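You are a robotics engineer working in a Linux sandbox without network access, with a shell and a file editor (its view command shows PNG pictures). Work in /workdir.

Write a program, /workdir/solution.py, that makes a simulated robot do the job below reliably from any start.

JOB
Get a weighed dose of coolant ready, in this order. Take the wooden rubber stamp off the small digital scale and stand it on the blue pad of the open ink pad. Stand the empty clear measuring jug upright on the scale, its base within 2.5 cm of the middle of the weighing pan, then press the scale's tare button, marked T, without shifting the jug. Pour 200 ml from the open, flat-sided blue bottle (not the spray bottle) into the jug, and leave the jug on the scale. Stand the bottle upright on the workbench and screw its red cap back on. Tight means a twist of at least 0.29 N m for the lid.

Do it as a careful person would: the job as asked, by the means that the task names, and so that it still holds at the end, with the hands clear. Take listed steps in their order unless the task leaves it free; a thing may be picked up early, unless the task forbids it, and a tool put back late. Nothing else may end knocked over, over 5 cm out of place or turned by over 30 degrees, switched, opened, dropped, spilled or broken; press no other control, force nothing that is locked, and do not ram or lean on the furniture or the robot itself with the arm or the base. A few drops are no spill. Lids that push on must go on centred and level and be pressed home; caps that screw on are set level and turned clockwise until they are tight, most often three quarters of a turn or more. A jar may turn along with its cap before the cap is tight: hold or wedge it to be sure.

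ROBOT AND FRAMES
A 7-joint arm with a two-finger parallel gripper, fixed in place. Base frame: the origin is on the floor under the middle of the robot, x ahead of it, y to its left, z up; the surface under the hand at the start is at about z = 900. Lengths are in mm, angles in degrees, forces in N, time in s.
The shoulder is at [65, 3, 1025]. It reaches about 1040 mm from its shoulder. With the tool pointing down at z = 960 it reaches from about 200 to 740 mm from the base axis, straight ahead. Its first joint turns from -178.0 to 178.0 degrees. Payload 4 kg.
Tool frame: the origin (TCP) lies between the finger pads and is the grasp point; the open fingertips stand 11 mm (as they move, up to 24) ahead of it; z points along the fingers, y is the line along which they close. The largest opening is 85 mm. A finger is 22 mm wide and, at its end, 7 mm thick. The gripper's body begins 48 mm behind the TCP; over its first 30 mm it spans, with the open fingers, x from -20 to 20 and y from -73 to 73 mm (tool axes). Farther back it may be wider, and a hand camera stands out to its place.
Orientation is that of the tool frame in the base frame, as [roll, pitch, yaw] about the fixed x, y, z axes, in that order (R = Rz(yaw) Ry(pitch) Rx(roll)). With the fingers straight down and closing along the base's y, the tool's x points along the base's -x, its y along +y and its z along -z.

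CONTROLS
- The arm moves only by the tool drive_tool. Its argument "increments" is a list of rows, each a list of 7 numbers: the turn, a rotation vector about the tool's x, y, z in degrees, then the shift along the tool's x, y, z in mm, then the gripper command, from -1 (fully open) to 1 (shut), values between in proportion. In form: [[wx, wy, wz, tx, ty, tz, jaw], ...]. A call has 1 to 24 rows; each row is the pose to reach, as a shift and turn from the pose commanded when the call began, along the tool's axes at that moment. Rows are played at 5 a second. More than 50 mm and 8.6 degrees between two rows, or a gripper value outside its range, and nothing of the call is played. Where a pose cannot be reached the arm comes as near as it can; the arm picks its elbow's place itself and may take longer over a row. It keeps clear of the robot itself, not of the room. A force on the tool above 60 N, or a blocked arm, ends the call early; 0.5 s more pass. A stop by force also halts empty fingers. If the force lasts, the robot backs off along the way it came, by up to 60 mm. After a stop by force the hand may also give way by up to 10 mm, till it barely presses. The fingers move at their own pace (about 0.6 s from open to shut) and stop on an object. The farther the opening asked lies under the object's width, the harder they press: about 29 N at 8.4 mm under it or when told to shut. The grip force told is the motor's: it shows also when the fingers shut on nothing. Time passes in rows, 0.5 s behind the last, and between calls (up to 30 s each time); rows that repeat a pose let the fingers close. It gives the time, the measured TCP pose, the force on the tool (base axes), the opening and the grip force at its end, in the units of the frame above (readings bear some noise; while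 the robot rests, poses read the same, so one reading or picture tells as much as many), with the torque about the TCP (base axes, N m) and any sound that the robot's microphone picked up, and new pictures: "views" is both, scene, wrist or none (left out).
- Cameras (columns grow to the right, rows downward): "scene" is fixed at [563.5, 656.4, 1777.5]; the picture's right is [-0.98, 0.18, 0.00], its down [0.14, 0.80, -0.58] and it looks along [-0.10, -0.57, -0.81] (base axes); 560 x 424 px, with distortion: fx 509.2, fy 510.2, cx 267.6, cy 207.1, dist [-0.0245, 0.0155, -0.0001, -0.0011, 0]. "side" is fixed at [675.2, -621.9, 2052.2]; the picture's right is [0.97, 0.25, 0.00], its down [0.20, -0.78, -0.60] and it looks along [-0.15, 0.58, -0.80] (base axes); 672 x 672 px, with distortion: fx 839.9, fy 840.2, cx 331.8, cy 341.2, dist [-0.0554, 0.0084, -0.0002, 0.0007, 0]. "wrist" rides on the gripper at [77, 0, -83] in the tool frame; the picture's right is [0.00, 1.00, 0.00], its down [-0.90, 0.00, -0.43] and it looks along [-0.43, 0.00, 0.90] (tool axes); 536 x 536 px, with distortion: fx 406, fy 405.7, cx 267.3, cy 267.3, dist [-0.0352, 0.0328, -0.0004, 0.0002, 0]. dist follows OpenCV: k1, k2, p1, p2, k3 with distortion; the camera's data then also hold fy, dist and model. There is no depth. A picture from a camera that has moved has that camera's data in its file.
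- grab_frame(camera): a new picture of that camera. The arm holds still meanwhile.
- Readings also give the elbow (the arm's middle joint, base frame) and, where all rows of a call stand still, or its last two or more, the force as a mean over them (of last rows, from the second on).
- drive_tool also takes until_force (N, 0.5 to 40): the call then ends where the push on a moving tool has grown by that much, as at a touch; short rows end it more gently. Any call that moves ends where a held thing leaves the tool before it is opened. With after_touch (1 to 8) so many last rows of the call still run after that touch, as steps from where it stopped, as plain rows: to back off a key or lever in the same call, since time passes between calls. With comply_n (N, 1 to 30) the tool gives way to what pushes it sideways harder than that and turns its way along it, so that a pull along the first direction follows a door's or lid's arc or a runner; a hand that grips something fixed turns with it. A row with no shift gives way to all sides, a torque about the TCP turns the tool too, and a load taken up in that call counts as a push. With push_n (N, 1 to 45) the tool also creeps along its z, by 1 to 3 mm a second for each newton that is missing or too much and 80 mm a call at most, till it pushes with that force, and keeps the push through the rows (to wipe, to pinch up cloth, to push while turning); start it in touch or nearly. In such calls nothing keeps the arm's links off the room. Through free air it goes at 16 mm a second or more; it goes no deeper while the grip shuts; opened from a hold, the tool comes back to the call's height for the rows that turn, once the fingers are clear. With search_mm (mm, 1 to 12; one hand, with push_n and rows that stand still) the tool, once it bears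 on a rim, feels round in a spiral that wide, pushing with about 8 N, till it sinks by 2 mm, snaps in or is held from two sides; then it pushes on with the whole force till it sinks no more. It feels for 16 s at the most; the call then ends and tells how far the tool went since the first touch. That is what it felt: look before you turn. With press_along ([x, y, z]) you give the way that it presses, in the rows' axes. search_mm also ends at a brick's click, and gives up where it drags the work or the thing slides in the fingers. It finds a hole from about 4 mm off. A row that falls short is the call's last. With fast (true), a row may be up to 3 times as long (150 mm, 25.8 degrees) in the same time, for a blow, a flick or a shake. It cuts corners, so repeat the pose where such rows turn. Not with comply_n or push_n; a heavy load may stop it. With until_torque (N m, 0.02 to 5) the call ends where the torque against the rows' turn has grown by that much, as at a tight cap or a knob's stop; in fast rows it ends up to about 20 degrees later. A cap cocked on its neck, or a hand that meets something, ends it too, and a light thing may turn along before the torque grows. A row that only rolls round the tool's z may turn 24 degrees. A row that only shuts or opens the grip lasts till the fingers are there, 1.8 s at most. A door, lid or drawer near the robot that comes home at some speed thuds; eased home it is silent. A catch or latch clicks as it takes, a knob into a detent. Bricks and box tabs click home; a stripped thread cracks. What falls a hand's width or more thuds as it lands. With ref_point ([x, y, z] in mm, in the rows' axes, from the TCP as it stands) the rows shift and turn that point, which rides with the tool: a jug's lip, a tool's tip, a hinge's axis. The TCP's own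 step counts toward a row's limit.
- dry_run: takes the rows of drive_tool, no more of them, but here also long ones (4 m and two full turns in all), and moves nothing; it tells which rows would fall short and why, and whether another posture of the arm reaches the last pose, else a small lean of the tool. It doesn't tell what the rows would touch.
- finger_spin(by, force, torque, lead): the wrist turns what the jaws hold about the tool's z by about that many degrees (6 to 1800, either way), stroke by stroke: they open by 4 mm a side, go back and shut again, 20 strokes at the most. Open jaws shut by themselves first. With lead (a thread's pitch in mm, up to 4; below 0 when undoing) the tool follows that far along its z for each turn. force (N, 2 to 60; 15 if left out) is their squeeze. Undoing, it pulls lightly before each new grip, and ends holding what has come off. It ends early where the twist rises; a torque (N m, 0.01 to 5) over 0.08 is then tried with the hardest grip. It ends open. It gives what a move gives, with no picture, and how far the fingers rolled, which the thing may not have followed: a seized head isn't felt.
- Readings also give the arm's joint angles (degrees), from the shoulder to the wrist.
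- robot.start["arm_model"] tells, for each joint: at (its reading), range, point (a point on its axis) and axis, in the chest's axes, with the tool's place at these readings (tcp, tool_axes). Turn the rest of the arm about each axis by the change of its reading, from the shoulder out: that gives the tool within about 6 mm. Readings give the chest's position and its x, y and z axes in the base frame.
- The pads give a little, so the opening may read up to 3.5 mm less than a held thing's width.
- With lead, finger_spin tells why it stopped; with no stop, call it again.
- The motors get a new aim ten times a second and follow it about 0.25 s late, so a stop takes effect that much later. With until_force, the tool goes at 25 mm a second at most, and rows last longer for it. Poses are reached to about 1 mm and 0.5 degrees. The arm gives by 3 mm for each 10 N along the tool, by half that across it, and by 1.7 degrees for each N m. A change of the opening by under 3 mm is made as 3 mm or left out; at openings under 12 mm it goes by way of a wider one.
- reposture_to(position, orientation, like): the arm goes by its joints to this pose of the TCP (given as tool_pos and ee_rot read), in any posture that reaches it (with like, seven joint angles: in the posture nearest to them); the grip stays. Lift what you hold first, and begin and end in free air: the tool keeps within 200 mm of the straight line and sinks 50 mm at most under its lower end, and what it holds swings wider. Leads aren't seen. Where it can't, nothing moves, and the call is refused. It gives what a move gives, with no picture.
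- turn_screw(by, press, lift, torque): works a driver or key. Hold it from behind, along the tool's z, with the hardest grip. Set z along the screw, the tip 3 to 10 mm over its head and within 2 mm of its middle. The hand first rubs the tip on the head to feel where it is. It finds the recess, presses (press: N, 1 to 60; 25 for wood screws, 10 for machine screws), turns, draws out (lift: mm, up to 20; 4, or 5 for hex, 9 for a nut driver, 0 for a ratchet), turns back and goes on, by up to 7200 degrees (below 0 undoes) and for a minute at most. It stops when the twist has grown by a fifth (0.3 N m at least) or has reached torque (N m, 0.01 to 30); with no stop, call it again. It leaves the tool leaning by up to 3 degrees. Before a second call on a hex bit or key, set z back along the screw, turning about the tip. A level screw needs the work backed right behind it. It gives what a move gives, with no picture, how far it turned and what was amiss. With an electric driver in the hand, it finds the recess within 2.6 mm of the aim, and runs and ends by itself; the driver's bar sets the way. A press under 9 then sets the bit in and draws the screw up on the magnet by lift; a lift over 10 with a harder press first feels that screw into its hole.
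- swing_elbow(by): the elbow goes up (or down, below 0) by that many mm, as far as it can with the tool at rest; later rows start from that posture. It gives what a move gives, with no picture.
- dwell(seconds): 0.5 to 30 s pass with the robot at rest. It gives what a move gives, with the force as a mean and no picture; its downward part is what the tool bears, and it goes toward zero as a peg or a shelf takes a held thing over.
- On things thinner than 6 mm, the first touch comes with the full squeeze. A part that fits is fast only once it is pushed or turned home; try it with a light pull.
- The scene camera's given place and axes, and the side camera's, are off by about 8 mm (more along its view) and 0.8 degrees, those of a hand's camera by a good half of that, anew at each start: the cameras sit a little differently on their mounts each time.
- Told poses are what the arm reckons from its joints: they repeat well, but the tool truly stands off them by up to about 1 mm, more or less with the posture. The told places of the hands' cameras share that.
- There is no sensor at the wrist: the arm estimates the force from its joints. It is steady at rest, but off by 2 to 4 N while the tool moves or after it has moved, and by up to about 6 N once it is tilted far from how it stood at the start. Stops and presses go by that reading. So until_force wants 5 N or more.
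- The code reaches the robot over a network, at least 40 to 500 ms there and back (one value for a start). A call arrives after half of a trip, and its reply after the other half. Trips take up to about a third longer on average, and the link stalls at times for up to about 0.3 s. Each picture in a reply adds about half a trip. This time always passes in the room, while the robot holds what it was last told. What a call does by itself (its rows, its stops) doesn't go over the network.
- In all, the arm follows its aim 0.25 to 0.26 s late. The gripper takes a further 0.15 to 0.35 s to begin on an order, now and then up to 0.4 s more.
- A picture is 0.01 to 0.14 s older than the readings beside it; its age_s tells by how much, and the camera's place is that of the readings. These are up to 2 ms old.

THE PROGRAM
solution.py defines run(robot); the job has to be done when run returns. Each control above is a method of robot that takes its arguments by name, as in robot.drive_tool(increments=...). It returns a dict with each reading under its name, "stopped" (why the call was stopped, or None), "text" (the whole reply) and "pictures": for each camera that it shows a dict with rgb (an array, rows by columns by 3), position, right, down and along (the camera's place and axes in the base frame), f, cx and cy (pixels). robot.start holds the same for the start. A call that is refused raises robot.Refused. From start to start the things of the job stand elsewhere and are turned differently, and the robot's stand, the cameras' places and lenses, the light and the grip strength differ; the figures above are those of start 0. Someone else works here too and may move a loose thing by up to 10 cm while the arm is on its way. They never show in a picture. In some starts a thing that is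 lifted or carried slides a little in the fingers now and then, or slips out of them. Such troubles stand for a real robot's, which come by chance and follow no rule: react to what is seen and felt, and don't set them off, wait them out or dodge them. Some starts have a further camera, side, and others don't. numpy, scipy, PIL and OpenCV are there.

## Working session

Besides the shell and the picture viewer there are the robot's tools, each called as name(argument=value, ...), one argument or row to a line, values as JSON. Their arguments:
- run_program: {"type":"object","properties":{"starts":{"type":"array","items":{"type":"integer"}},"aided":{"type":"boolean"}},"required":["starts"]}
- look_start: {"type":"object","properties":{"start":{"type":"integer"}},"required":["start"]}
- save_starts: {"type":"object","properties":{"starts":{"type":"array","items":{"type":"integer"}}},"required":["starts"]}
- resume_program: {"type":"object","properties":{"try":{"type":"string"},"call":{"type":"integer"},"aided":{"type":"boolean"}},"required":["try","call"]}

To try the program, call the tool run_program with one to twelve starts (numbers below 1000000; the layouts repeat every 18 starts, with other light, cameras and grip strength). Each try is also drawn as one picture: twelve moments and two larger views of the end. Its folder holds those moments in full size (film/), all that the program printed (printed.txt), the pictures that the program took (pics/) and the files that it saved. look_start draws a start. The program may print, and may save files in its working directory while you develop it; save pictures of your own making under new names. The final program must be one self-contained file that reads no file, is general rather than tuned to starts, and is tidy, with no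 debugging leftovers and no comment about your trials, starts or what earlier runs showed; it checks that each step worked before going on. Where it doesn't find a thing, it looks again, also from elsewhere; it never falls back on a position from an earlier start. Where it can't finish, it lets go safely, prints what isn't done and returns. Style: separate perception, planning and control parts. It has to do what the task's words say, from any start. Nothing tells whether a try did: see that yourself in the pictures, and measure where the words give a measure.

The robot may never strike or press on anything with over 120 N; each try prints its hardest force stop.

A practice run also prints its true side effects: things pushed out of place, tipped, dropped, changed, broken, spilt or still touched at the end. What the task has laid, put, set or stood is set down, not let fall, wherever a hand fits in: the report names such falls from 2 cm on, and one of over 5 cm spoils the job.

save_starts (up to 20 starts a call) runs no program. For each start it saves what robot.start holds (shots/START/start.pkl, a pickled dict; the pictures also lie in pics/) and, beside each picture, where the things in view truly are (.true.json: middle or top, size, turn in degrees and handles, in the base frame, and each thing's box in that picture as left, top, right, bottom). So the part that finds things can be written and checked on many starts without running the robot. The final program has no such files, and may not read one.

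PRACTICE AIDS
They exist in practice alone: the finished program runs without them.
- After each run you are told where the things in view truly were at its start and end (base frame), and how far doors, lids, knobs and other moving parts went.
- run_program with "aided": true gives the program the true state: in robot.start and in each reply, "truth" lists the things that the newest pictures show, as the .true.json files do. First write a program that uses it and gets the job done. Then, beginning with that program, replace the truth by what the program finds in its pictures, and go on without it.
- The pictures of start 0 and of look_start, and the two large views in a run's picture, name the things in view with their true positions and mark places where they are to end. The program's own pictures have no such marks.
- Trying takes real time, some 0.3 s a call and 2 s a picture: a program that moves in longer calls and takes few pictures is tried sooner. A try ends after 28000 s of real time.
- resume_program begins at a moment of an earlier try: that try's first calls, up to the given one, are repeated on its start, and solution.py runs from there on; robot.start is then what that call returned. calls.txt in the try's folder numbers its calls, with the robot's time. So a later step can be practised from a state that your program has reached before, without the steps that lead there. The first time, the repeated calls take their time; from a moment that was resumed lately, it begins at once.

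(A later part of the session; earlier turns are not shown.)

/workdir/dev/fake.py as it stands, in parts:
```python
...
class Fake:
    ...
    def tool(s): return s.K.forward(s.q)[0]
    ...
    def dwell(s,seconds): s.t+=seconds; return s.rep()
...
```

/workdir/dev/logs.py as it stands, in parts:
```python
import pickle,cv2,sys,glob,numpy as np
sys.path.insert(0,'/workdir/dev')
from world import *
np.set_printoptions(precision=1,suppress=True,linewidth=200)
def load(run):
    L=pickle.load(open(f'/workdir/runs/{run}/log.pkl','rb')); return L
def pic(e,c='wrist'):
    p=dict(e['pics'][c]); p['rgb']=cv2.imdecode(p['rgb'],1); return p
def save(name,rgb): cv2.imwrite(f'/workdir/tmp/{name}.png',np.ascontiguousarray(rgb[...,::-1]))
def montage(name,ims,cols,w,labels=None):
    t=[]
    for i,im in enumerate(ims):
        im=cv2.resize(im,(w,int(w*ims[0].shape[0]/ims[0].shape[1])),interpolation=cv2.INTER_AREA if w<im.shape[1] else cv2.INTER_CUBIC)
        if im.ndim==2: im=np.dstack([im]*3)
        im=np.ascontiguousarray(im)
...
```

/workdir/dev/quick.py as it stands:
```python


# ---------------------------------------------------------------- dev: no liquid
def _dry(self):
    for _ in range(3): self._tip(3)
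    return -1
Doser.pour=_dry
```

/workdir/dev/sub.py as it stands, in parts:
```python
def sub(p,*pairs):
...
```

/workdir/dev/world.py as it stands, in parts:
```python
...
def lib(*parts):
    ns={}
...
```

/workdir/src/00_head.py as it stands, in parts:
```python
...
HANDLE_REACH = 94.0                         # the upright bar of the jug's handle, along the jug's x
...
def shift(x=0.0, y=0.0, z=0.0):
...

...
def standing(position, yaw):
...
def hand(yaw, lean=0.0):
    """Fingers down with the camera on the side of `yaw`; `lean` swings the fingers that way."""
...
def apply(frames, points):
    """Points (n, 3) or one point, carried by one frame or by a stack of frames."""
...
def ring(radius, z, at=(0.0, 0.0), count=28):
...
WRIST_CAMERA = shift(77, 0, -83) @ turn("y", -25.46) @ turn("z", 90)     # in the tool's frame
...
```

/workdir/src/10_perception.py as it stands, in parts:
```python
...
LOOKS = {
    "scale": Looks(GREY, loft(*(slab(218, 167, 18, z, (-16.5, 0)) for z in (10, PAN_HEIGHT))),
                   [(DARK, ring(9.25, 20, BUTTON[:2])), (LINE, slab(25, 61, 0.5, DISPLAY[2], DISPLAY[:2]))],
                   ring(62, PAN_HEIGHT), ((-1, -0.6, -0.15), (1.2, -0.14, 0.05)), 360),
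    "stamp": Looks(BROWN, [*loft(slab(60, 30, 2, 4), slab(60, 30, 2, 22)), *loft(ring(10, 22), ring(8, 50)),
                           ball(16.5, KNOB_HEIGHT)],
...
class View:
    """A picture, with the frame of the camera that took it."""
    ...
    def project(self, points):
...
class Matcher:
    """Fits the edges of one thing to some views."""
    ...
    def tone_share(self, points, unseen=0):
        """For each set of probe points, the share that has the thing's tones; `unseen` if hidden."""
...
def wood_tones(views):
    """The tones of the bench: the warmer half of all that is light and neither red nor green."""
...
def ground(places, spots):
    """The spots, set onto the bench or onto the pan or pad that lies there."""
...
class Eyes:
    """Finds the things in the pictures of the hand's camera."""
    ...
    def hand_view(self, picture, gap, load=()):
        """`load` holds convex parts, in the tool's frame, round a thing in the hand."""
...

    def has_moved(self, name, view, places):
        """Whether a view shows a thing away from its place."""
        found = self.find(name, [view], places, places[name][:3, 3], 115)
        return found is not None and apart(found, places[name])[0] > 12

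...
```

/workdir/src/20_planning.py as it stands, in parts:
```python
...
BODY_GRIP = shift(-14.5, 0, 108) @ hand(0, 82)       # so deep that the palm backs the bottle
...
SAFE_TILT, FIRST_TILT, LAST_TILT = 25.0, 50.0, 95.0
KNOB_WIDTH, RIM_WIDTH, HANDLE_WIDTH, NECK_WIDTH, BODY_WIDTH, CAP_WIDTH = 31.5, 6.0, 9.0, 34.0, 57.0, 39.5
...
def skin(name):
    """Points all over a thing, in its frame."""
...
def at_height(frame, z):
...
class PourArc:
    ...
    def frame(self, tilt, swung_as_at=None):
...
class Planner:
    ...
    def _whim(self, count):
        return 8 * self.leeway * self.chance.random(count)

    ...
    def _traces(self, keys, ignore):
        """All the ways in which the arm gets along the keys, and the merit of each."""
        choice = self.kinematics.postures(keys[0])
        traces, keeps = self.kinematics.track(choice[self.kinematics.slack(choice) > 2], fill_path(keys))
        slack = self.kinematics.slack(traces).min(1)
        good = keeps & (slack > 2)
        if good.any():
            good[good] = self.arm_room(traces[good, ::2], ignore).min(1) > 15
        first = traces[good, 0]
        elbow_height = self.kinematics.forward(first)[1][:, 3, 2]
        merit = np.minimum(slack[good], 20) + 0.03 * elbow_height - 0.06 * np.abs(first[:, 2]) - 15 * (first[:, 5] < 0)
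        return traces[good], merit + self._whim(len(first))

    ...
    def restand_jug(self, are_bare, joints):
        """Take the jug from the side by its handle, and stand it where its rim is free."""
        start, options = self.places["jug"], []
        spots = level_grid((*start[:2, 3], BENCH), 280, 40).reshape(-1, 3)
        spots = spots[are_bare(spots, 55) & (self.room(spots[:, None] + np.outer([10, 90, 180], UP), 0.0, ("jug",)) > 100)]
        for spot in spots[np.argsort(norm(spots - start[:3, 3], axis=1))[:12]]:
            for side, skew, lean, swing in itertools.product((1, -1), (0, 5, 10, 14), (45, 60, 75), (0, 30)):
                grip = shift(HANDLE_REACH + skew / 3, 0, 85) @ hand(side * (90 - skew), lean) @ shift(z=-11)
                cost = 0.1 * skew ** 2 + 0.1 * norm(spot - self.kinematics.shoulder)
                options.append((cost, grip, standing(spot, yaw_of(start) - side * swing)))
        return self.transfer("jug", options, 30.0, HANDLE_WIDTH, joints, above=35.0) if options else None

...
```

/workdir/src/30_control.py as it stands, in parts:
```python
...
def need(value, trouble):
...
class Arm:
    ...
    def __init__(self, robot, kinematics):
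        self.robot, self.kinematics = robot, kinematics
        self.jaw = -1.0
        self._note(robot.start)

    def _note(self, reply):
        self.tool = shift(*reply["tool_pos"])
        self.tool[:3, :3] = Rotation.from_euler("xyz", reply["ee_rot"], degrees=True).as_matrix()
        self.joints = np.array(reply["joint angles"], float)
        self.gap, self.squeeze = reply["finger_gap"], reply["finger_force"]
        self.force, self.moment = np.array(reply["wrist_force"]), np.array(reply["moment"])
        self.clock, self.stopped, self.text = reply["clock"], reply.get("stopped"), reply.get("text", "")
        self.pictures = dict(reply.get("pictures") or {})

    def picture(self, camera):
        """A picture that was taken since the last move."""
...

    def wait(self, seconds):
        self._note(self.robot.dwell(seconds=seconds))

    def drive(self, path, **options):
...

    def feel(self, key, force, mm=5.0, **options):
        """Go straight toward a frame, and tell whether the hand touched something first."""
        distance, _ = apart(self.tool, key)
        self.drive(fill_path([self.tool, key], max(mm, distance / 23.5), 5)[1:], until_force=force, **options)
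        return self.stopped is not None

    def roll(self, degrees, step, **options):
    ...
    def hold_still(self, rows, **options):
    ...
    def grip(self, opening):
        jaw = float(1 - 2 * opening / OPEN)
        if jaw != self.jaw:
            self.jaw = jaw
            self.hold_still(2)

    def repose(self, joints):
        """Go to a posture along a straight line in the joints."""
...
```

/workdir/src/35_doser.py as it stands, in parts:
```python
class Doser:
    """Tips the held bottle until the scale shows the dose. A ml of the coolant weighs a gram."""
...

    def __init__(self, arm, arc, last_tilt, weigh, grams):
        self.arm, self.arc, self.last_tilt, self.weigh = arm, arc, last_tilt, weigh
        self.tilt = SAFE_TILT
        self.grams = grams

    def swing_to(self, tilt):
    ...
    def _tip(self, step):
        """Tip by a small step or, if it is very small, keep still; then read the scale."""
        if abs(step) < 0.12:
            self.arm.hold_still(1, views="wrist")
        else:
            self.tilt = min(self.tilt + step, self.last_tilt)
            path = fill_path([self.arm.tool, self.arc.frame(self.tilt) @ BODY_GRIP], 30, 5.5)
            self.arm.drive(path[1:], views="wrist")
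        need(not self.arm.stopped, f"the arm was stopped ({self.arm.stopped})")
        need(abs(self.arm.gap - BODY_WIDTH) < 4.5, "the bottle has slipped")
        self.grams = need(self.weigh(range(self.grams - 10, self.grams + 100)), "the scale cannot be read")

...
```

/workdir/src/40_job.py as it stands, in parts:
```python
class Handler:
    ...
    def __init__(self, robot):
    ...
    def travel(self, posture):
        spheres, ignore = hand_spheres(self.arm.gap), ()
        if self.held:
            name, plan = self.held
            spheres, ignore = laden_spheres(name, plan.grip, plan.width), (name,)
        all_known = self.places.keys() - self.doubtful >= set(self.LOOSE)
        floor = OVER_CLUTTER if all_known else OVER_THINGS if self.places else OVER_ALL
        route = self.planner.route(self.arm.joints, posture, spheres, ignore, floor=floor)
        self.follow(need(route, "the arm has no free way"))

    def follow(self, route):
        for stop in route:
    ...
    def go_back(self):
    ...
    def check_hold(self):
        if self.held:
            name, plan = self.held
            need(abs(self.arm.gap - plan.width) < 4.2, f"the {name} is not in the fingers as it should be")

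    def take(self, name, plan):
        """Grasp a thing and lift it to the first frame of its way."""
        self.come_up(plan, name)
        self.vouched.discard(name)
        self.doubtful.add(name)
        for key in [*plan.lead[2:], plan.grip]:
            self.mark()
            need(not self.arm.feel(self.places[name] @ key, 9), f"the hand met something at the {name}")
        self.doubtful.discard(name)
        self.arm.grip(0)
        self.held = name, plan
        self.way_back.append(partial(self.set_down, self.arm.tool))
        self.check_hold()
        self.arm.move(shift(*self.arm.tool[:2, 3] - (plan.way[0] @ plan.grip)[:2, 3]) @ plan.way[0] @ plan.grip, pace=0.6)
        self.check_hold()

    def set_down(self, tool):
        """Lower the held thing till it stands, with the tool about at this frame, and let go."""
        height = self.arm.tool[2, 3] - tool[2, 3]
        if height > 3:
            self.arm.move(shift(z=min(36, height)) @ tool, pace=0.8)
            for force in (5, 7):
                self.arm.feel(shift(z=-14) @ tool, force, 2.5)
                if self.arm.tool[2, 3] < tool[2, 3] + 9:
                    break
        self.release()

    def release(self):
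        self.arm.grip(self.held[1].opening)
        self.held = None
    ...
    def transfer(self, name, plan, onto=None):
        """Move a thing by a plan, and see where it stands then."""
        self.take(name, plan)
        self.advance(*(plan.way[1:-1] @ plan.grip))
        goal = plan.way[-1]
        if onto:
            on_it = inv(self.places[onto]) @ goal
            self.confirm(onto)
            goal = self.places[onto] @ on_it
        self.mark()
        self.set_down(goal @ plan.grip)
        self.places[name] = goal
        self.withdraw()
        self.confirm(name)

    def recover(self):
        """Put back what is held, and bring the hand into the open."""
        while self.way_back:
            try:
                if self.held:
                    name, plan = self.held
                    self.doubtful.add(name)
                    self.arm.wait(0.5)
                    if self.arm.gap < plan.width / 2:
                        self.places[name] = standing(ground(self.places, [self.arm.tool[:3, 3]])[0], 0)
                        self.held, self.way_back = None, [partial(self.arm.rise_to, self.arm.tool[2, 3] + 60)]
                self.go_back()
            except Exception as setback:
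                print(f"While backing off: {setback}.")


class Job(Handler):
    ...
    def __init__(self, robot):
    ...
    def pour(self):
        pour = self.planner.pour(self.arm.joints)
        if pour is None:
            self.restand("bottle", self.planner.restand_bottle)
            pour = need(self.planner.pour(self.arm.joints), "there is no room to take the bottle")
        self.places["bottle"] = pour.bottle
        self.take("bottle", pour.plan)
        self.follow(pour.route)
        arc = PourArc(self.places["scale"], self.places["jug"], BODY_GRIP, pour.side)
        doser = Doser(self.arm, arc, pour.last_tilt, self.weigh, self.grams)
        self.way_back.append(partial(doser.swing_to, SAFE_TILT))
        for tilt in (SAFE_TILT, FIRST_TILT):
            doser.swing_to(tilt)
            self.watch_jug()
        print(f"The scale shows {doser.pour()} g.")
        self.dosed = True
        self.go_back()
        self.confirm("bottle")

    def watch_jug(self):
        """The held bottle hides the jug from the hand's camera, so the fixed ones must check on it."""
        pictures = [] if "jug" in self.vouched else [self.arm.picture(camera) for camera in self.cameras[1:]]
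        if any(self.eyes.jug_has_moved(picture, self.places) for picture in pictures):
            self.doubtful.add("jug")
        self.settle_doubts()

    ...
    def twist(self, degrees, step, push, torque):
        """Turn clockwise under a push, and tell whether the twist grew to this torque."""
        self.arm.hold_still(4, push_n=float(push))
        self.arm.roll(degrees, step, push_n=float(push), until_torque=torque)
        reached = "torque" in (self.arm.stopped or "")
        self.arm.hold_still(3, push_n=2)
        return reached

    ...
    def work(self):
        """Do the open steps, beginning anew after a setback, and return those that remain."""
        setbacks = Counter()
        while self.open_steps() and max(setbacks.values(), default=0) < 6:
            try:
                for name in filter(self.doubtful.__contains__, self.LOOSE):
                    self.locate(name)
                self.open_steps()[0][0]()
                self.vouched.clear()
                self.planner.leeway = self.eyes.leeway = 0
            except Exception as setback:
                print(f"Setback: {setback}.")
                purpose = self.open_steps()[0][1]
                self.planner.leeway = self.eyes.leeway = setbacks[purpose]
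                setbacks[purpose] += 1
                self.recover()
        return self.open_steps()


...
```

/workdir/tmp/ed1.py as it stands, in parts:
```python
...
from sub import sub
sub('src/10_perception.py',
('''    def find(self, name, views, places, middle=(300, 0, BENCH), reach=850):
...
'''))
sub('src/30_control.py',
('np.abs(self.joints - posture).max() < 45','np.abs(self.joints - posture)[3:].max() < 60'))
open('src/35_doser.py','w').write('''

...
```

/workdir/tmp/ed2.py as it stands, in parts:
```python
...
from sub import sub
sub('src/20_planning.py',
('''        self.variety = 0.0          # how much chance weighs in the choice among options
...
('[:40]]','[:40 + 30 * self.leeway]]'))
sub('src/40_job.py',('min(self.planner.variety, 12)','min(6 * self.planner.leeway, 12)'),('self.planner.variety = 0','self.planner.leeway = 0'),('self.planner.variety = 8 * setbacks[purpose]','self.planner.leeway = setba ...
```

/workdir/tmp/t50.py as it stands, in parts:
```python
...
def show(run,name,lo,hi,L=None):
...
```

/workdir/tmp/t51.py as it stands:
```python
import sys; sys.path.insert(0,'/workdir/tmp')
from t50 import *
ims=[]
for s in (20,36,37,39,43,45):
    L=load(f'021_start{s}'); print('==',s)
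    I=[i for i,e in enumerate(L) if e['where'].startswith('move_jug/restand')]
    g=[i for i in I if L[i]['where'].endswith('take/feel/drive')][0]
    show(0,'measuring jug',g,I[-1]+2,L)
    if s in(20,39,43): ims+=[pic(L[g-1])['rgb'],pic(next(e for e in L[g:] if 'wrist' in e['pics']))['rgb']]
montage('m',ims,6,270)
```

```bash
cd /workdir && python tmp/t50.py 20 36 45 2>&1 | cut -c1-190; for s in 20 36 37 45; do echo; cat runs/021_start$s/printed.txt | cut -c1-160 | tail -22; done
```

```text
== 20
168   pic wrist c [305.0, -212.0, 1011.0] tilt 0 yaw 59.0 in tool [-96.   1.  59.]
169 pour/take/feel 345.2 [ 323. -185. 1014.] lean 82 F [-2.  3. -0.] gap 85.2 0 
170 pour/take/feel 346.8 [ 315. -198. 1008.] lean 82 F [-1.  3.  1.] gap 85.2 0 
171 pour/take/grip/hold_still 348.8 [ 314. -198. 1009.] lean 82 F [-3.  3. -0.] gap 57.6 41 
172 pour/take/move 351.0 [ 315. -198. 1116.] lean 82 F [0. 3. 0.] gap 0.0 32  row 6: the held thing left the tool; th
173 recover/wait 352.2 [ 314. -197. 1115.] lean 82 F [1. 4. 1.] gap 0.0 32 
174 recover/go_back/rise_to/move 353.3 [ 314. -198. 1163.] lean 82 F [-0.  2. -1.] gap 0.0 32  row 3: the held thing left the tool; th
175 ate/visit/travel/follow/repose 355.9 [ 292. -387. 1231.] lean 67 F [-2.  2. -1.] gap 0.0 32 
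176 ate/visit/travel/follow/repose 358.3 [ 310. -336. 1426.] lean 62 F [-0.  0.  0.] gap 0.0 32 
177 ate/visit/travel/follow/repose 360.9 [ 239.  -78. 1297.] lean 35 F [-0.  1.  1.] gap 0.0 31 
178 locate/visit/grip/hold_still 362.9 [ 239.  -78. 1297.] lean 35 F [-0.  1.  0.] gap 84.8 0 
179   pic wrist c [302.0, -227.0, 1011.0] tilt 0 yaw 54.0 in tool [-32.  26. 326.]
== 36
228   pic wrist c [492.0, 138.0, 1011.0] tilt 0 yaw 133.0 in tool [-96.  -0.  57.]
229 pour/take/feel 513.9 [ 470.  162. 1014.] lean 82 F [-5. -0.  1.] gap 85.2 0 
230 pour/take/feel 515.5 [ 482.  148. 1008.] lean 82 F [-4.  1. -0.] gap 85.2 0 
231 pour/take/grip/hold_still 517.5 [ 482.  149. 1008.] lean 82 F [-4.  1. -2.] gap 57.1 28 
232 pour/take/move 519.4 [ 481.  148. 1112.] lean 82 F [-2. -1. -2.] gap 36.4 28  row 6: the held thing left the tool; th
233 recover/wait 520.7 [ 481.  148. 1112.] lean 82 F [-4. -1. -2.] gap 36.4 28 
234 recover/go_back/set_down/move 522.8 [ 474.  142. 1104.] lean 92 F [-5. -2. -1.] gap 39.6 28  row 4: the arm was blocked; the command
235 recover/wait 524.2 [ 474.  142. 1104.] lean 92 F [-5. -1.  0.] gap 39.6 28 
236 recover/go_back/move 525.8 [ 452.  136. 1103.] lean 97 F [-6. -1. -7.] gap 40.0 28  row 4: the arm was blocked; the command
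237 recover/wait 527.2 [ 452.  135. 1103.] lean 96 F [-7.  0. -9.] gap 40.0 28 
238 recover/go_back/move 529.0 [ 464.  167. 1117.] lean 81 F [-5. -2. -8.] gap 34.0 28 
239 recover/wait 530.4 [ 464.  167. 1117.] lean 81 F [-5. -1. -7.] gap 34.0 28 
== 45
199   pic wrist c [306.0, 365.0, 1011.0] tilt 0 yaw -1.0 in tool [-95.   2.  59.]
200 pour/take/feel 451.6 [ 276.  367. 1014.] lean 82 F [-5.  1. -1.] gap 85.3 0 
201 pour/take/feel 453.2 [ 290.  367. 1008.] lean 82 F [-6.  1. -2.] gap 85.3 0 
202 pour/take/grip/hold_still 455.3 [ 290.  366. 1008.] lean 82 F [-5.  1. -2.] gap 57.2 22 
203 pour/take/move 457.5 [ 290.  367. 1118.] lean 82 F [-4.  0. -2.] gap 33.5 20  row 6: the held thing left the tool; th
204 recover/wait 458.9 [ 290.  367. 1118.] lean 82 F [-5.  1. -2.] gap 33.5 22 
205 recover/go_back/set_down/move 461.3 [ 293.  360. 1060.] lean 85 F [-5. -8. 33.] gap 57.2 21 
206 recover/wait 462.6 [ 293.  363. 1054.] lean 84 F [-2. -4. 19.] gap 57.6 22 
207 recover/go_back/move 464.0 [ 276.  368. 1014.] lean 83 F [ 1. -1. 17.] gap 57.2 22 
208 recover/go_back/move 465.8 [ 265.  370. 1104.] lean 78 F [ -6.   1. -12.] gap 57.2 22 
209 recover/wait 467.1 [ 265.  370. 1104.] lean 78 F [ -6.   0. -13.] gap 57.2 22 
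210 recover/go_back/move 468.7 [ 235.  367. 1191.] lean 58 F [ -3.   0. -11.] gap 57.2 22 

    50 survey {'scale': 3.1, 'pad': 4.6, 'stamp': 3.0, 'bottle': 3.2, 'cap': 3.9, 'jug': 4.0, 'folder': [-135.0, 492.0], 'spray': [404.0, -156.0]} mount [  3.5 
    94 handle skew 14 lean 60 goal [ 676.  -381.6] -75
Setback: the jug is not in the fingers as it should be.
    122 locate jug moved 95 error [1.4 0.1 0. ] tilt 0
Setback: name '_D' is not defined.
    240 locate bottle moved 2 error [2.6 2.9 0. ] tilt 0
Setback: name '_D' is not defined.
    301 locate bottle moved 31 error [2.7 2.9 0. ] tilt 0
Setback: the arm was stopped (stopped in row 6: the held thing left the tool; the commanded pose is now the measured one).
While backing off: the arm was stopped (stopped in row 3: the held thing left the tool; the commanded pose is now the measured one).
    363 locate bottle moved 29 error [2.2 2.7 0. ] tilt 0
Setback: name '_D' is not defined.
    420 locate bottle moved 3 error [1.7 2.8 0. ] tilt 0
Setback: name '_D' is not defined.
    507 locate bottle moved 2 error [15.1 17.4  4. ] tilt 13
Setback: name '_D' is not defined.
Not done: pour the dose and stand the bottle on the bench.
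Not done: screw the cap on.
Not done: tighten the cap.
Not done: check the result.
calls 281 pictures 73 clock 561.1 real 1369 cpu 50

    144 locate jug moved 114 error [-2.5 -1.5  0. ] tilt 0
Setback: name '_D' is not defined.
    300 locate bottle moved 35 error [-1.2 -0.7  0. ] tilt 0
Setback: name '_D' is not defined.
    364 locate bottle moved 20 error [-1.1 -0.8  0. ] tilt 0
Setback: name '_D' is not defined.
    430 locate bottle moved 2 error [-1.5 -0.3  0. ] tilt 0
Setback: name '_D' is not defined.
    497 locate bottle moved 1 error [-1.6 -1.3  0. ] tilt 0
Setback: the arm was stopped (stopped in row 6: the held thing left the tool; the commanded pose is now the measured one).
While backing off: the arm was stopped (stopped in row 4: the arm was blocked; the commanded pose is now the measured one).
While backing off: the arm was stopped (stopped in row 4: the arm was blocked; the commanded pose is now the measured one).
While backing off: the bottle is not in the fingers as it should be.
While backing off: the bottle is not in the fingers as it should be.
    538 locate bottle moved 0 error [  80.8   -2.1 -190. ] tilt 7
Setback: the bottle is not in the fingers as it should be.
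While backing off: the bottle is not in the fingers as it should be.
Not done: pour the dose and stand the bottle on the bench.
Not done: screw the cap on.
Not done: tighten the cap.
Not done: check the result.
calls 244 pictures 63 clock 544.8 real 1280 cpu 47

    131 locate jug moved 111 error [-0.2  0.9  0. ] tilt 0
Setback: name '_D' is not defined.
    266 locate bottle moved 1 error [-0.3  0.   0. ] tilt 0
Setback: name '_D' is not defined.
    322 locate bottle moved 1 error [0.3 0.7 0. ] tilt 0
Setback: name '_D' is not defined.
    380 locate bottle moved 2 error [0.2 0.8 0. ] tilt 0
Setback: name '_D' is not defined.
    441 locate bottle moved 1 error [0.7 0.4 0. ] tilt 0
Setback: name '_D' is not defined.
    500 locate bottle moved 11 error [1.  0.2 0. ] tilt 0
Setback: name '_D' is not defined.
While backing off: the arm was stopped (the held thing left the tool; the commanded pose is now the measured one).
While backing off: the arm was stopped (stopped in row 5: the arm was blocked; the commanded pose is now the measured one).
While backing off: the arm was stopped (stopped in row 4: the arm was blocked; the commanded pose is now the measured one).
While backing off: the bottle is not in the fingers as it should be.
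While backing off: the bottle is not in the fingers as it should be.
Not done: pour the dose and stand the bottle on the bench.
Not done: screw the cap on.
Not done: tighten the cap.
Not done: check the result.
calls 273 pictures 76 clock 553.8 real 1389 cpu 52

    107 handle skew 14 lean 75 goal [417.9 676.4] 15
Setback: the arm was stopped (stopped in row 5: the held thing left the tool; the commanded pose is now the measured one).
    150 locate jug moved 121 error [-3.4  0.3  0. ] tilt 0
Setback: not where it was: the jug.
    164 locate jug moved 55 error [-3.4  2.   0. ] tilt 0
Setback: there is no room to take the bottle.
Setback: name '_D' is not defined.
    352 locate bottle moved 16 error [-0.4  0.5  0. ] tilt 0
Setback: name '_D' is not defined.
    432 locate bottle moved 4 error [-0.3  1.   0. ] tilt 0
Setback: the arm was stopped (stopped in row 6: the held thing left the tool; the commanded pose is now the measured one).
While backing off: the arm fell short of its way.
While backing off: the arm fell short of its way.
    491 locate bottle moved 0 error [  83.1   84.  -217. ] tilt 56
Setback: the arm fell short of its way.
    525 locate bottle moved 0 error [  83.1   83.  -210. ] tilt 53
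Setback: the arm fell short of its way.
Not done: pour the dose and stand the bottle on the bench.
Not done: screw the cap on.
Not done: tighten the cap.
Not done: check the result.
calls 233 pictures 52 clock 538.8 real 1894 cpu 46
```

```bash
cd /workdir && python - <<'E' 2>&1 | cut -c1-200
import sys; sys.path.insert(0,'tmp')
from t50 import *
L=load('021_start37')
i=[i for i,e in enumerate(L) if 'left the tool' in (e['rep'].get('stopped') or '')][-1]
show(0,'coolant bottle',i-22,i+10,L)
E
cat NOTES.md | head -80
```

```text
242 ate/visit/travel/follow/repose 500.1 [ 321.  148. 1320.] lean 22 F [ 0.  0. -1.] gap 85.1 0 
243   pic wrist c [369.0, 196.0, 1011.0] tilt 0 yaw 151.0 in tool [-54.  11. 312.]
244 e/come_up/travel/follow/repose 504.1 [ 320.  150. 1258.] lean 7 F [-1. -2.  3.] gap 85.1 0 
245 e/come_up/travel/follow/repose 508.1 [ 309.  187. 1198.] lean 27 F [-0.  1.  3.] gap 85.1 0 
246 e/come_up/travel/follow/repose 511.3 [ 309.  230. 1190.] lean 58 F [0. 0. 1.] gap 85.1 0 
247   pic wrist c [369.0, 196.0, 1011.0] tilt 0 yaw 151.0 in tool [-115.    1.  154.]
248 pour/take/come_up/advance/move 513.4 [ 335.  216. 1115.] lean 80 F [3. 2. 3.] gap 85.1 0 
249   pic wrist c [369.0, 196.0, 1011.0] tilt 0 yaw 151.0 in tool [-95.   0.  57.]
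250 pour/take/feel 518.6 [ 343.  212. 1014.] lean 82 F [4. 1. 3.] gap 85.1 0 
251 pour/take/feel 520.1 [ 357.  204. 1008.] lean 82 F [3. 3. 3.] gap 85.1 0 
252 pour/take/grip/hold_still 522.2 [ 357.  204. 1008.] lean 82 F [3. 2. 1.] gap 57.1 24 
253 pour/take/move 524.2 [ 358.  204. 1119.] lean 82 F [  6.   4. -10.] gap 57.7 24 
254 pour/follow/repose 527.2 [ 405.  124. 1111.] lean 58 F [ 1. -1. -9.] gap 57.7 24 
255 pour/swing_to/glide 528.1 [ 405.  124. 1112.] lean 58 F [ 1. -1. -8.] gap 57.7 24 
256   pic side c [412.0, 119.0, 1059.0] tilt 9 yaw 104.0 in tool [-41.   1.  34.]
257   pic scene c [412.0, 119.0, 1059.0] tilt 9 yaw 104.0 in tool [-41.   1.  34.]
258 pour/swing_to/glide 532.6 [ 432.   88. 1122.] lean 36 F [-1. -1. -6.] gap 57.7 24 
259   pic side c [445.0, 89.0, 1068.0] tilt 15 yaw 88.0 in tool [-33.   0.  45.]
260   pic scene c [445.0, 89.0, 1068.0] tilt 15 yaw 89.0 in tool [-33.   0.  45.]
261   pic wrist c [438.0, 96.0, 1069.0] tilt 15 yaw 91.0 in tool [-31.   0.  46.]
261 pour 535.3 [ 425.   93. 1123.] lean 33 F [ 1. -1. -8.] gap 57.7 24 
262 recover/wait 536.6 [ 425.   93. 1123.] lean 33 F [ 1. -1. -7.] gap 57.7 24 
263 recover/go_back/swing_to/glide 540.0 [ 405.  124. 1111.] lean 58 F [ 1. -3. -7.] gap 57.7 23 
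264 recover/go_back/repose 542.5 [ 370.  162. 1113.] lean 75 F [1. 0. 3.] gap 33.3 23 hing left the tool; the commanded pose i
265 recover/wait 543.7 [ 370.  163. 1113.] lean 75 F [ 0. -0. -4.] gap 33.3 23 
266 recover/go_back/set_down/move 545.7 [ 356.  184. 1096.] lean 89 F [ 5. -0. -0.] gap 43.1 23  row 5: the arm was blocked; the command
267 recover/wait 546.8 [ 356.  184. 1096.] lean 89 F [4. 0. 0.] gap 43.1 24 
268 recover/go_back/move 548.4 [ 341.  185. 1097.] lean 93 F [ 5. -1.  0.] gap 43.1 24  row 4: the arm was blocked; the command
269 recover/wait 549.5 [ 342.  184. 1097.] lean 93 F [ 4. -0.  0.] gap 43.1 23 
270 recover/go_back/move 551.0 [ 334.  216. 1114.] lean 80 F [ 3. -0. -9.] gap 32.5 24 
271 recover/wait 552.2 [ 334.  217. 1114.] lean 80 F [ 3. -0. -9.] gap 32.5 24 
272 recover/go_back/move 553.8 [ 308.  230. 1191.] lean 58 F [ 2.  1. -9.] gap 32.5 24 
```

```bash
cd /workdir && cat > tmp/t60.py <<'E'
import sys; sys.path.insert(0,'tmp')
from t50 import *
import os
ims=[];lab=[]
for run in sorted(os.listdir('runs')):
    if run<'019' or not os.path.exists(f'runs/{run}/log.pkl'): continue
    L=load(run); out=[]; last=None
    for i,e in enumerate(L):
        r=e['rep']
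        if e['pics'] and e['where'].startswith('pour') and abs(r['finger_gap']-57.3)<2:
            t=e['T']['coolant bottle']; R=Rotation.from_euler('xyz',r['ee_rot'],degrees=True).as_matrix()
            c=((np.array(t['centre'])-r['tool_pos'])@R)
            up=R@[np.sin(np.radians(82)),0,-np.cos(np.radians(82))]
            d=t['tilt']-np.degrees(np.arccos(up[2]))
            v=np.array([c[0],c[2],d])
            if last is None or np.abs(v-last).max()>3: out.append(f"{i}@{t['tilt']}:{c[0]:.0f},{c[2]:.0f},{d:.0f}"); last=v
    print(run,*out)
E
python tmp/t60.py
```

```text
019_start11 97@25:6,13,-0
019_start12 101@25:6,13,-0
019_start13 99@25:6,15,0
019_start14 120@25:2,13,-0
019_start15 121@27:-3,14,2 131@56:-2,15,-2
019_start18 93@25:5,15,-0 137@78:6,16,-3
019_start19 91@25:4,12,-0
019_start2 77@23:-6,15,-2
019_start21 106@25:5,12,-0
019_start28 97@25:5,12,-0
019_start8 100@25:4,13,0
019_start9 93@25:5,16,-0 98@40:5,16,-10
020_start20
020_start22 100@25:4,14,-0
020_start23 81@25:5,13,0
020_start24 110@22:-1,15,-3 152@73:-2,17,-8
020_start25 103@25:5,14,-0
020_start26 115@25:7,16,0
020_start27 96@25:5,12,0
020_start29 96@25:5,15,0
020_start31 104@25:5,12,0
020_start33 95@24:1,14,-1 142@70:-0,16,-4
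020_start34 95@25:5,13,-0
020_start46 114@25:5,13,0
021_start20 94@24:-3,17,-1 125@25:3,17,0 128@36:3,19,-14 191@25:5,17,-0 196@49:5,17,-4 224@25:6,18,0 266@29:6,30,4
021_start36 114@22:1,19,-3 117@38:1,18,-12 145@25:5,16,0
021_start37 109@25:5,14,-0 228@45:2,16,-5 256@9:-41,34,-16 259@15:-33,45,-35 261@15:-31,46,-38
021_start39 117@25:4,13,0
021_start41 96@25:3,14,-0 227@25:-2,15,-0 267@24:6,11,-1
021_start43 127@25:5,14,0
021_start45 137@24:5,17,-1 140@37:5,19,-13 171@25:-1,15,0
021_start48 100@25:6,14,0
```

```bash
cd /workdir && cat > tmp/t61.py <<'E'
import sys; sys.path.insert(0,'tmp')
from t50 import *
ims=[];lab=[]
for run,i in (('020_start22',100),('020_start24',110),('020_start24',152),('019_start2',77),('021_start20',128),('021_start20',266),('021_start37',256),('021_start45',140)):
    L=load(run); e=next(e for e in L[i:] if 'wrist' in e['pics']); ims.append(pic(e)['rgb']); lab.append(f'{run} {i}')
montage('m',ims,4,300,lab)
E
python tmp/t61.py
```

```text
(no output)
```

View /workdir/tmp/m.png

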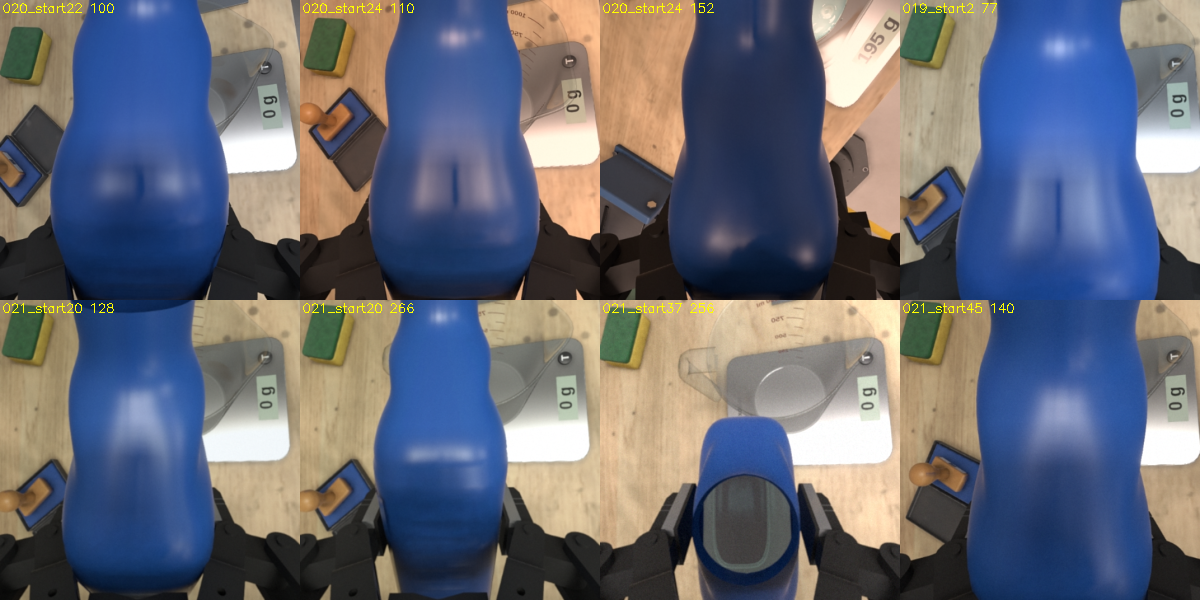

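```bash
cd /workdir && python tmp/t51.py 2>&1 | cut -c1-170 | head -90
```

```text
== 20
43 jug/restand/transfer/take/feel 110.8 [ 737. -337.  990.] lean 60 F [ 2. -2.  2.] gap 29.6 0 
44 /transfer/take/grip/hold_still 112.3 [ 737. -337.  990.] lean 60 F [ 2. -1.  3.] gap 0.0 34 
45 recover/wait 113.5 [ 737. -337.  990.] lean 60 F [ 2. -2.  3.] gap 0.0 34 
== 36
46 jug/restand/transfer/take/feel 126.0 [830. 302. 986.] lean 75 F [0. 3. 1.] gap 30.4 0 
47 /transfer/take/grip/hold_still 128.3 [830. 302. 987.] lean 75 F [0. 2. 2.] gap 9.2 28 
48 jug/restand/transfer/take/move 129.9 [829. 303. 996.] lean 75 F [ 1.  3. -1.] gap 9.2 28 
49 /restand/transfer/advance/move 131.9 [861. 247. 997.] lean 75 F [ 0.  3. -0.] gap 0.0 20  row 6: the held thing left the tool; th
50 recover/wait 133.3 [862. 247. 997.] lean 75 F [ 0.  3. -0.] gap 0.0 20 
== 37
45 jug/restand/transfer/take/feel 120.1 [710. 138. 992.] lean 46 F [1. 1. 2.] gap 30.5 0 
46 /transfer/take/grip/hold_still 121.5 [710. 138. 992.] lean 45 F [1. 2. 2.] gap 0.0 19 
47 recover/wait 122.7 [710. 138. 992.] lean 45 F [1. 2. 2.] gap 0.0 20 
== 39
44 jug/restand/transfer/take/feel 115.6 [712. 351. 993.] lean 45 F [ 0. -0. -2.] gap 30.4 0 
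45 /transfer/take/grip/hold_still 117.2 [713. 351. 994.] lean 45 F [ 1. -1. -2.] gap 10.1 30 
46 jug/restand/transfer/take/move 118.7 [ 713.  351. 1047.] lean 45 F [ 0. -0. -4.] gap 10.1 31 
47 /restand/transfer/advance/move 119.9 [ 673.  352. 1049.] lean 45 F [-0.  0. -3.] gap 10.1 31 
48 /restand/transfer/advance/move 121.0 [ 673.  352. 1027.] lean 45 F [-3. -0. -3.] gap 10.1 30 
49 restand/transfer/set_down/move 121.8 [ 673.  352. 1027.] lean 45 F [-2. -2. -3.] gap 10.1 31 
50 restand/transfer/set_down/feel 125.8 [673. 352. 993.] lean 45 F [-0. -2. -1.] gap 10.1 31  row 16: the force on the tool changed b
51 t_down/release/grip/hold_still 127.2 [673. 352. 993.] lean 45 F [-0. -1. -3.] gap 30.4 0 
52 restand/transfer/withdraw/move 129.0 [ 667.  296. 1050.] lean 45 F [-0.  0. -2.] gap 30.4 0 
53   pic wrist c [590.0, 375.0, 972.0] tilt 0 yaw -9.0 in tool [ -5. -84. 105.]
54 ate/visit/travel/follow/repose 134.6 [ 523.  323. 1272.] lean 22 F [-1.  2. -2.] gap 30.4 0 
== 43
46 jug/restand/transfer/take/feel 120.8 [730. 496. 988.] lean 75 F [ 0. -3. -1.] gap 29.9 0 
47 /transfer/take/grip/hold_still 122.5 [730. 496. 988.] lean 75 F [ 0. -3. -2.] gap 8.6 43 
48 jug/restand/transfer/take/move 123.9 [731. 495. 996.] lean 75 F [-1. -2. -2.] gap 8.6 43 
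49 /restand/transfer/advance/move 125.9 [764. 469. 998.] lean 75 F [-0. -3. -2.] gap 8.3 43 
50 /restand/transfer/advance/move 128.1 [ 764.  469. 1043.] lean 75 F [-2. -6. -3.] gap 8.3 43 
51 /restand/transfer/advance/move 130.5 [ 671.  340. 1043.] lean 75 F [-1. -3. -3.] gap 8.3 43 
52 /restand/transfer/advance/move 131.8 [ 672.  339. 1022.] lean 75 F [-0. -3. -1.] gap 8.3 43 
53 restand/transfer/set_down/move 132.7 [ 672.  340. 1022.] lean 75 F [-1. -3. -2.] gap 8.3 43 
54 restand/transfer/set_down/feel 136.9 [672. 340. 988.] lean 76 F [ 1. -5.  0.] gap 7.9 42  row 17: the force on the tool changed b
55 t_down/release/grip/hold_still 138.4 [672. 341. 988.] lean 75 F [-0. -4. -1.] gap 29.9 0 
56 restand/transfer/withdraw/move 139.9 [ 618.  284. 1008.] lean 75 F [-2. -5. -2.] gap 29.9 0 
57   pic wrist c [622.0, 407.0, 972.0] tilt 0 yaw -31.0 in tool [-11. -82.  97.]
58 ate/visit/travel/follow/repose 143.9 [ 466.  426. 1088.] lean 69 F [-1. -5. -3.] gap 29.9 0 
== 45
45 jug/restand/transfer/take/feel 128.9 [373. 780. 987.] lean 75 F [0. 2. 2.] gap 30.2 0 
46 /transfer/take/grip/hold_still 130.5 [373. 779. 988.] lean 75 F [-1.  3.  2.] gap 10.8 22 
47 jug/restand/transfer/take/move 131.7 [373. 780. 994.] lean 75 F [-1.  3. -2.] gap 10.1 22 
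48 /restand/transfer/advance/move 133.9 [406. 740. 998.] lean 75 F [ 0.  2. -1.] gap 10.1 21 
49 /restand/transfer/advance/move 136.1 [ 408.  739. 1042.] lean 75 F [-1.  3. -1.] gap 10.1 22 
50 /restand/transfer/advance/move 137.8 [ 476.  708. 1042.] lean 75 F [-2.  4.  1.] gap 0.0 17  row 5: the held thing left the tool; th
51 recover/wait 139.2 [ 476.  708. 1043.] lean 75 F [-2.  3.  1.] gap 0.0 18 
```

View /workdir/tmp/m.png

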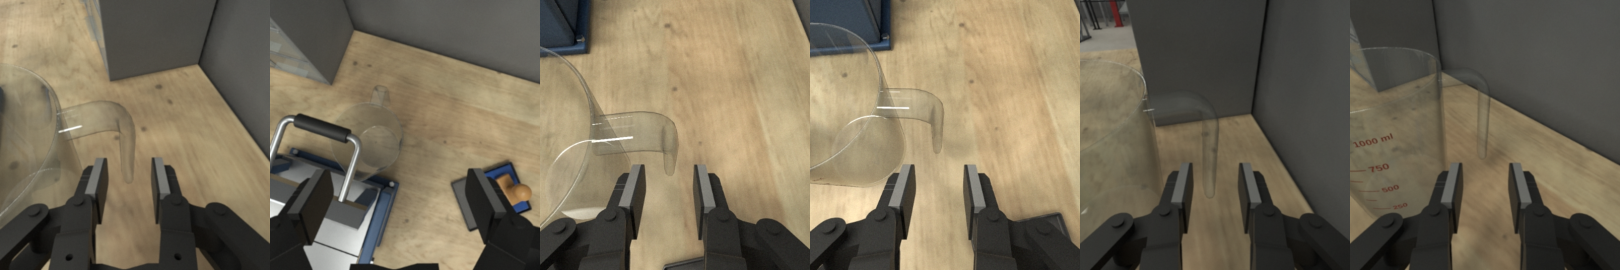

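```bash
cd /workdir && cp -r src tmp/src_0700 && python - <<'E'
import sys; sys.path.insert(0,'dev')
from sub import sub
sub('src/30_control.py',
('''        self.jaw = -1.0
        self._note(robot.start)
''','''        self.jaw = -1.0
        self.lost_hold = False      # whether a thing has left the fingers since they last moved
        self._note(robot.start)
'''),
('''        self.force, self.moment = np.array(reply["wrist_force"]), np.array(reply["moment"])
        self.clock, self.stopped, self.text = reply["clock"], reply.get("stopped"), reply.get("text", "")
''','''        self.clock, self.stopped = reply["clock"], reply.get("stopped") or ""
        self.lost_hold |= "left the tool" in self.stopped
'''),
('''    def wait(self, seconds):
        self._note(self.robot.dwell(seconds=seconds))
''','''    def wait(self, seconds):
        self._note(self.robot.dwell(seconds=seconds))
'''),
('''    def feel(self, key, force, mm=5.0, **options):''','''    def feel(self, key, force, mm=5.0):'''),
('''[1:], until_force=force, **options)
        return self.stopped is not None
''','''[1:], until_force=force)
        return bool(self.stopped)
'''),
('''            self.hold_still(2)
''','''            self.hold_still(2)
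            self.lost_hold = False
'''))
sub('src/40_job.py',
('''            need(abs(self.arm.gap - plan.width) < 4.2, f"the {name} is not in the fingers as it should be")
''','''            in_place = abs(self.arm.gap - plan.width) < 4.2 and not self.arm.lost_hold
            need(in_place, f"the {name} is not in the fingers as it should be")
'''),
('''        self.way_back.append(partial(self.set_down, self.arm.tool))
''','''        self.way_back += [self.release, partial(self.lower, self.arm.tool)]
'''),
('''    def set_down(self, tool):
        """Lower the held thing till it stands, with the tool about at this frame, and let go."""
''','''    def lower(self, tool):
        """Lower the held thing till it stands, with the tool about at this frame."""
'''),
('''min(36, height)''','''min(48, height)'''),
('''                    break
        self.release()

''','''                    break

'''),
('''        self.set_down(goal @ plan.grip)
''','''        self.lower(goal @ plan.grip)
        self.release()
'''),
('''                    name, plan = self.held
                    self.doubtful.add(name)
                    self.arm.wait(0.5)
                    if self.arm.gap < plan.width / 2:
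                        self.places[name] = standing(ground(self.places, [self.arm.tool[:3, 3]])[0], 0)
                        self.held, self.way_back = None, [partial(self.arm.rise_to, self.arm.tool[2, 3] + 60)]
                self.go_back()
''','''                    name, plan = self.held
                    self.doubtful.add(name)
                    self.arm.wait(0.5)
                    if self.arm.lost_hold or self.arm.gap < plan.width / 2:
                        self.give_up_hold()
                self.go_back()
'''),
('''    def recover(self):''','''    def give_up_hold(self):
        """Free the hand of a thing that has slipped out, though the fingers may have caught it anew."""
        name, plan = self.held
        self.places[name] = standing(ground(self.places, [self.arm.tool[:3, 3]])[0], 0)
        self.held = None
        self.way_back = [partial(self.arm.rise_to, self.arm.tool[2, 3] + 60), partial(self.arm.grip, plan.opening)]
        if self.arm.gap > 3:
            top = self.places[name][2, 3] + skin(name)[:, 2].max()
            self.arm.feel(at_height(self.arm.tool, min(top, self.arm.tool[2, 3]) - 15), 6, 2.5)

    def recover(self):'''),
('''"torque" in (self.arm.stopped or "")''','''"torque" in self.arm.stopped'''),
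('''        doser = Doser(self.arm, arc, pour.last_tilt, self.weigh, self.grams)
        self.way_back.append(partial(doser.swing_to, SAFE_TILT))
        for tilt in (SAFE_TILT, FIRST_TILT):
            doser.swing_to(tilt)
            self.watch_jug()
''','''        doser = Doser(self.arm, arc, pour.last_tilt, self.watch_bottle, self.weigh, self.grams)
        self.way_back.append(partial(doser.swing_to, SAFE_TILT))
        for tilt in (SAFE_TILT, FIRST_TILT):
            doser.swing_to(tilt)
            self.watch_bottle()
            self.watch_jug()
'''),
('''    def watch_jug(self):''','''    def watch_bottle(self):
        self.check_hold()
        need(self.eyes.holds_bottle(self.arm.picture("wrist"), self.arm.gap, BODY_GRIP), "the bottle has slid")

    def watch_jug(self):'''),
('''default=0) < 6:''','''default=0) < 8:'''))
sub('src/35_doser.py',
('''    def __init__(self, arm, arc, last_tilt, weigh, grams):
        self.arm, self.arc, self.last_tilt, self.weigh = arm, arc, last_tilt, weigh
''','''    def __init__(self, arm, arc, last_tilt, watch_bottle, weigh, grams):
        self.arm, self.arc, self.last_tilt = arm, arc, last_tilt
        self.watch_bottle, self.weigh = watch_bottle, weigh
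'''),
('''        need(abs(self.arm.gap - BODY_WIDTH) < 4.5, "the bottle has slipped")
''','''        self.watch_bottle()
'''))
sub('src/10_perception.py',
('''    def has_moved(self, name, view, places):''','''    def holds_bottle(self, picture, gap, grip):
        """Whether the bottle's shoulder shows where this grip would have it."""
        view = self.hand_view(picture, gap)
        shoulder = apply(view.told @ inv(WRIST_CAMERA) @ inv(grip), ring(14, 186))
        return Matcher(LOOKS["bottle"], [view]).tone_share(shoulder[None])[0] > 0.25

    def has_moved(self, name, view, places):'''))
sub('src/20_planning.py',
('''return 8 * self.leeway * self.chance.random(count)''','''return 8 * min(self.leeway, 2) * self.chance.random(count)'''),
('''- 15 * (first[:, 5] < 0)''','''- 40 * (first[:, 5] < 0)'''),
('''(0, 5, 10, 14), (45, 60, 75), (0, 30)):
                grip = shift(HANDLE_REACH + skew / 3, 0, 85) @ hand(side * (90 - skew), lean) @ shift(z=-11)
''','''(0, 4, 8, 12), (70, 80), (0, 30)):
                grip = shift(HANDLE_REACH + skew / 4, 0, 58) @ hand(side * (90 - skew), lean) @ shift(z=-3)
'''),
('''options, 30.0, HANDLE_WIDTH''','''options, 27.0, HANDLE_WIDTH'''))
E
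sed -i 's/^def _dry(self):/_D=[]\ndef _dry(self):/' dev/quick.py
cat > tmp/t62.py <<'E'
import sys,os; sys.path.insert(0,'dev')
from logs import *
ns=lib(); globals().update({k:v for k,v in ns.items() if k not in('start','truth')})
for run in sorted(os.listdir('runs')):
    if run<'019' or not os.path.exists(f'runs/{run}/log.pkl'): continue
    L=load(run); E=Eyes(); E.wood=wood_tones([View(pic(e)) for e in L if e['where'].startswith('survey') and 'wrist' in e['pics']]); v=[]
    for i,e in enumerate(L):
        r=e['rep']
        if 'wrist' in e['pics'] and e['where'].startswith('pour') and abs(r['finger_gap']-57.3)<2:
            view=E.hand_view(pic(e),57); sh=apply(view.told@inv(WRIST_CAMERA)@inv(BODY_GRIP),ring(14,186))
            v.append(Matcher(LOOKS['bottle'],[view]).tone_share(sh[None])[0])
    if v: print(run,len(v),np.sort(v)[:3].round(2).tolist(),round(max(v),2))
px=view.project(sh); print(px.min(0),px.max(0))
E
python tmp/t62.py
```

```text
019_start11 59 [0.9, 0.9, 0.9] 0.9
019_start12 39 [0.9, 0.9, 0.9] 0.9
019_start13 44 [0.9, 0.9, 0.9] 0.9
019_start14 46 [0.9, 0.9, 0.9] 0.9
019_start15 64 [0.9, 0.9, 0.9] 0.9
019_start18 44 [0.9, 0.9, 0.9] 0.9
019_start19 62 [0.9, 0.9, 0.9] 0.9
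019_start2 47 [0.9, 0.9, 0.9] 0.9
019_start21 48 [0.9, 0.9, 0.9] 0.9
019_start28 50 [0.9, 0.9, 0.9] 0.9
019_start8 60 [0.9, 0.9, 0.9] 0.9
019_start9 69 [0.9, 0.9, 0.9] 0.9
020_start22 41 [0.9, 0.9, 0.9] 0.9
020_start23 39 [0.9, 0.9, 0.9] 0.9
020_start24 68 [0.89, 0.9, 0.9] 0.9
020_start25 42 [0.9, 0.9, 0.9] 0.9
020_start26 40 [0.9, 0.9, 0.9] 0.9
020_start27 41 [0.9, 0.9, 0.9] 0.9
020_start29 40 [0.9, 0.9, 0.9] 0.9
020_start31 38 [0.9, 0.9, 0.9] 0.9
020_start33 46 [0.9, 0.9, 0.9] 0.9
020_start34 42 [0.9, 0.9, 0.9] 0.9
020_start46 45 [0.9, 0.9, 0.9] 0.9
021_start20 5 [0.74, 0.74, 0.81] 0.87
021_start36 4 [0.81, 0.9, 0.9] 0.9
021_start37 6 [0.0, 0.9, 0.9] 0.9
021_start39 4 [0.9, 0.9, 0.9] 0.9
021_start41 6 [0.9, 0.9, 0.9] 0.9
021_start43 6 [0.9, 0.9, 0.9] 0.9
021_start45 2 [0.9, 0.9] 0.9
021_start48 6 [0.9, 0.9, 0.9] 0.9
[193.4  54.5] [341.2  73.2]
```

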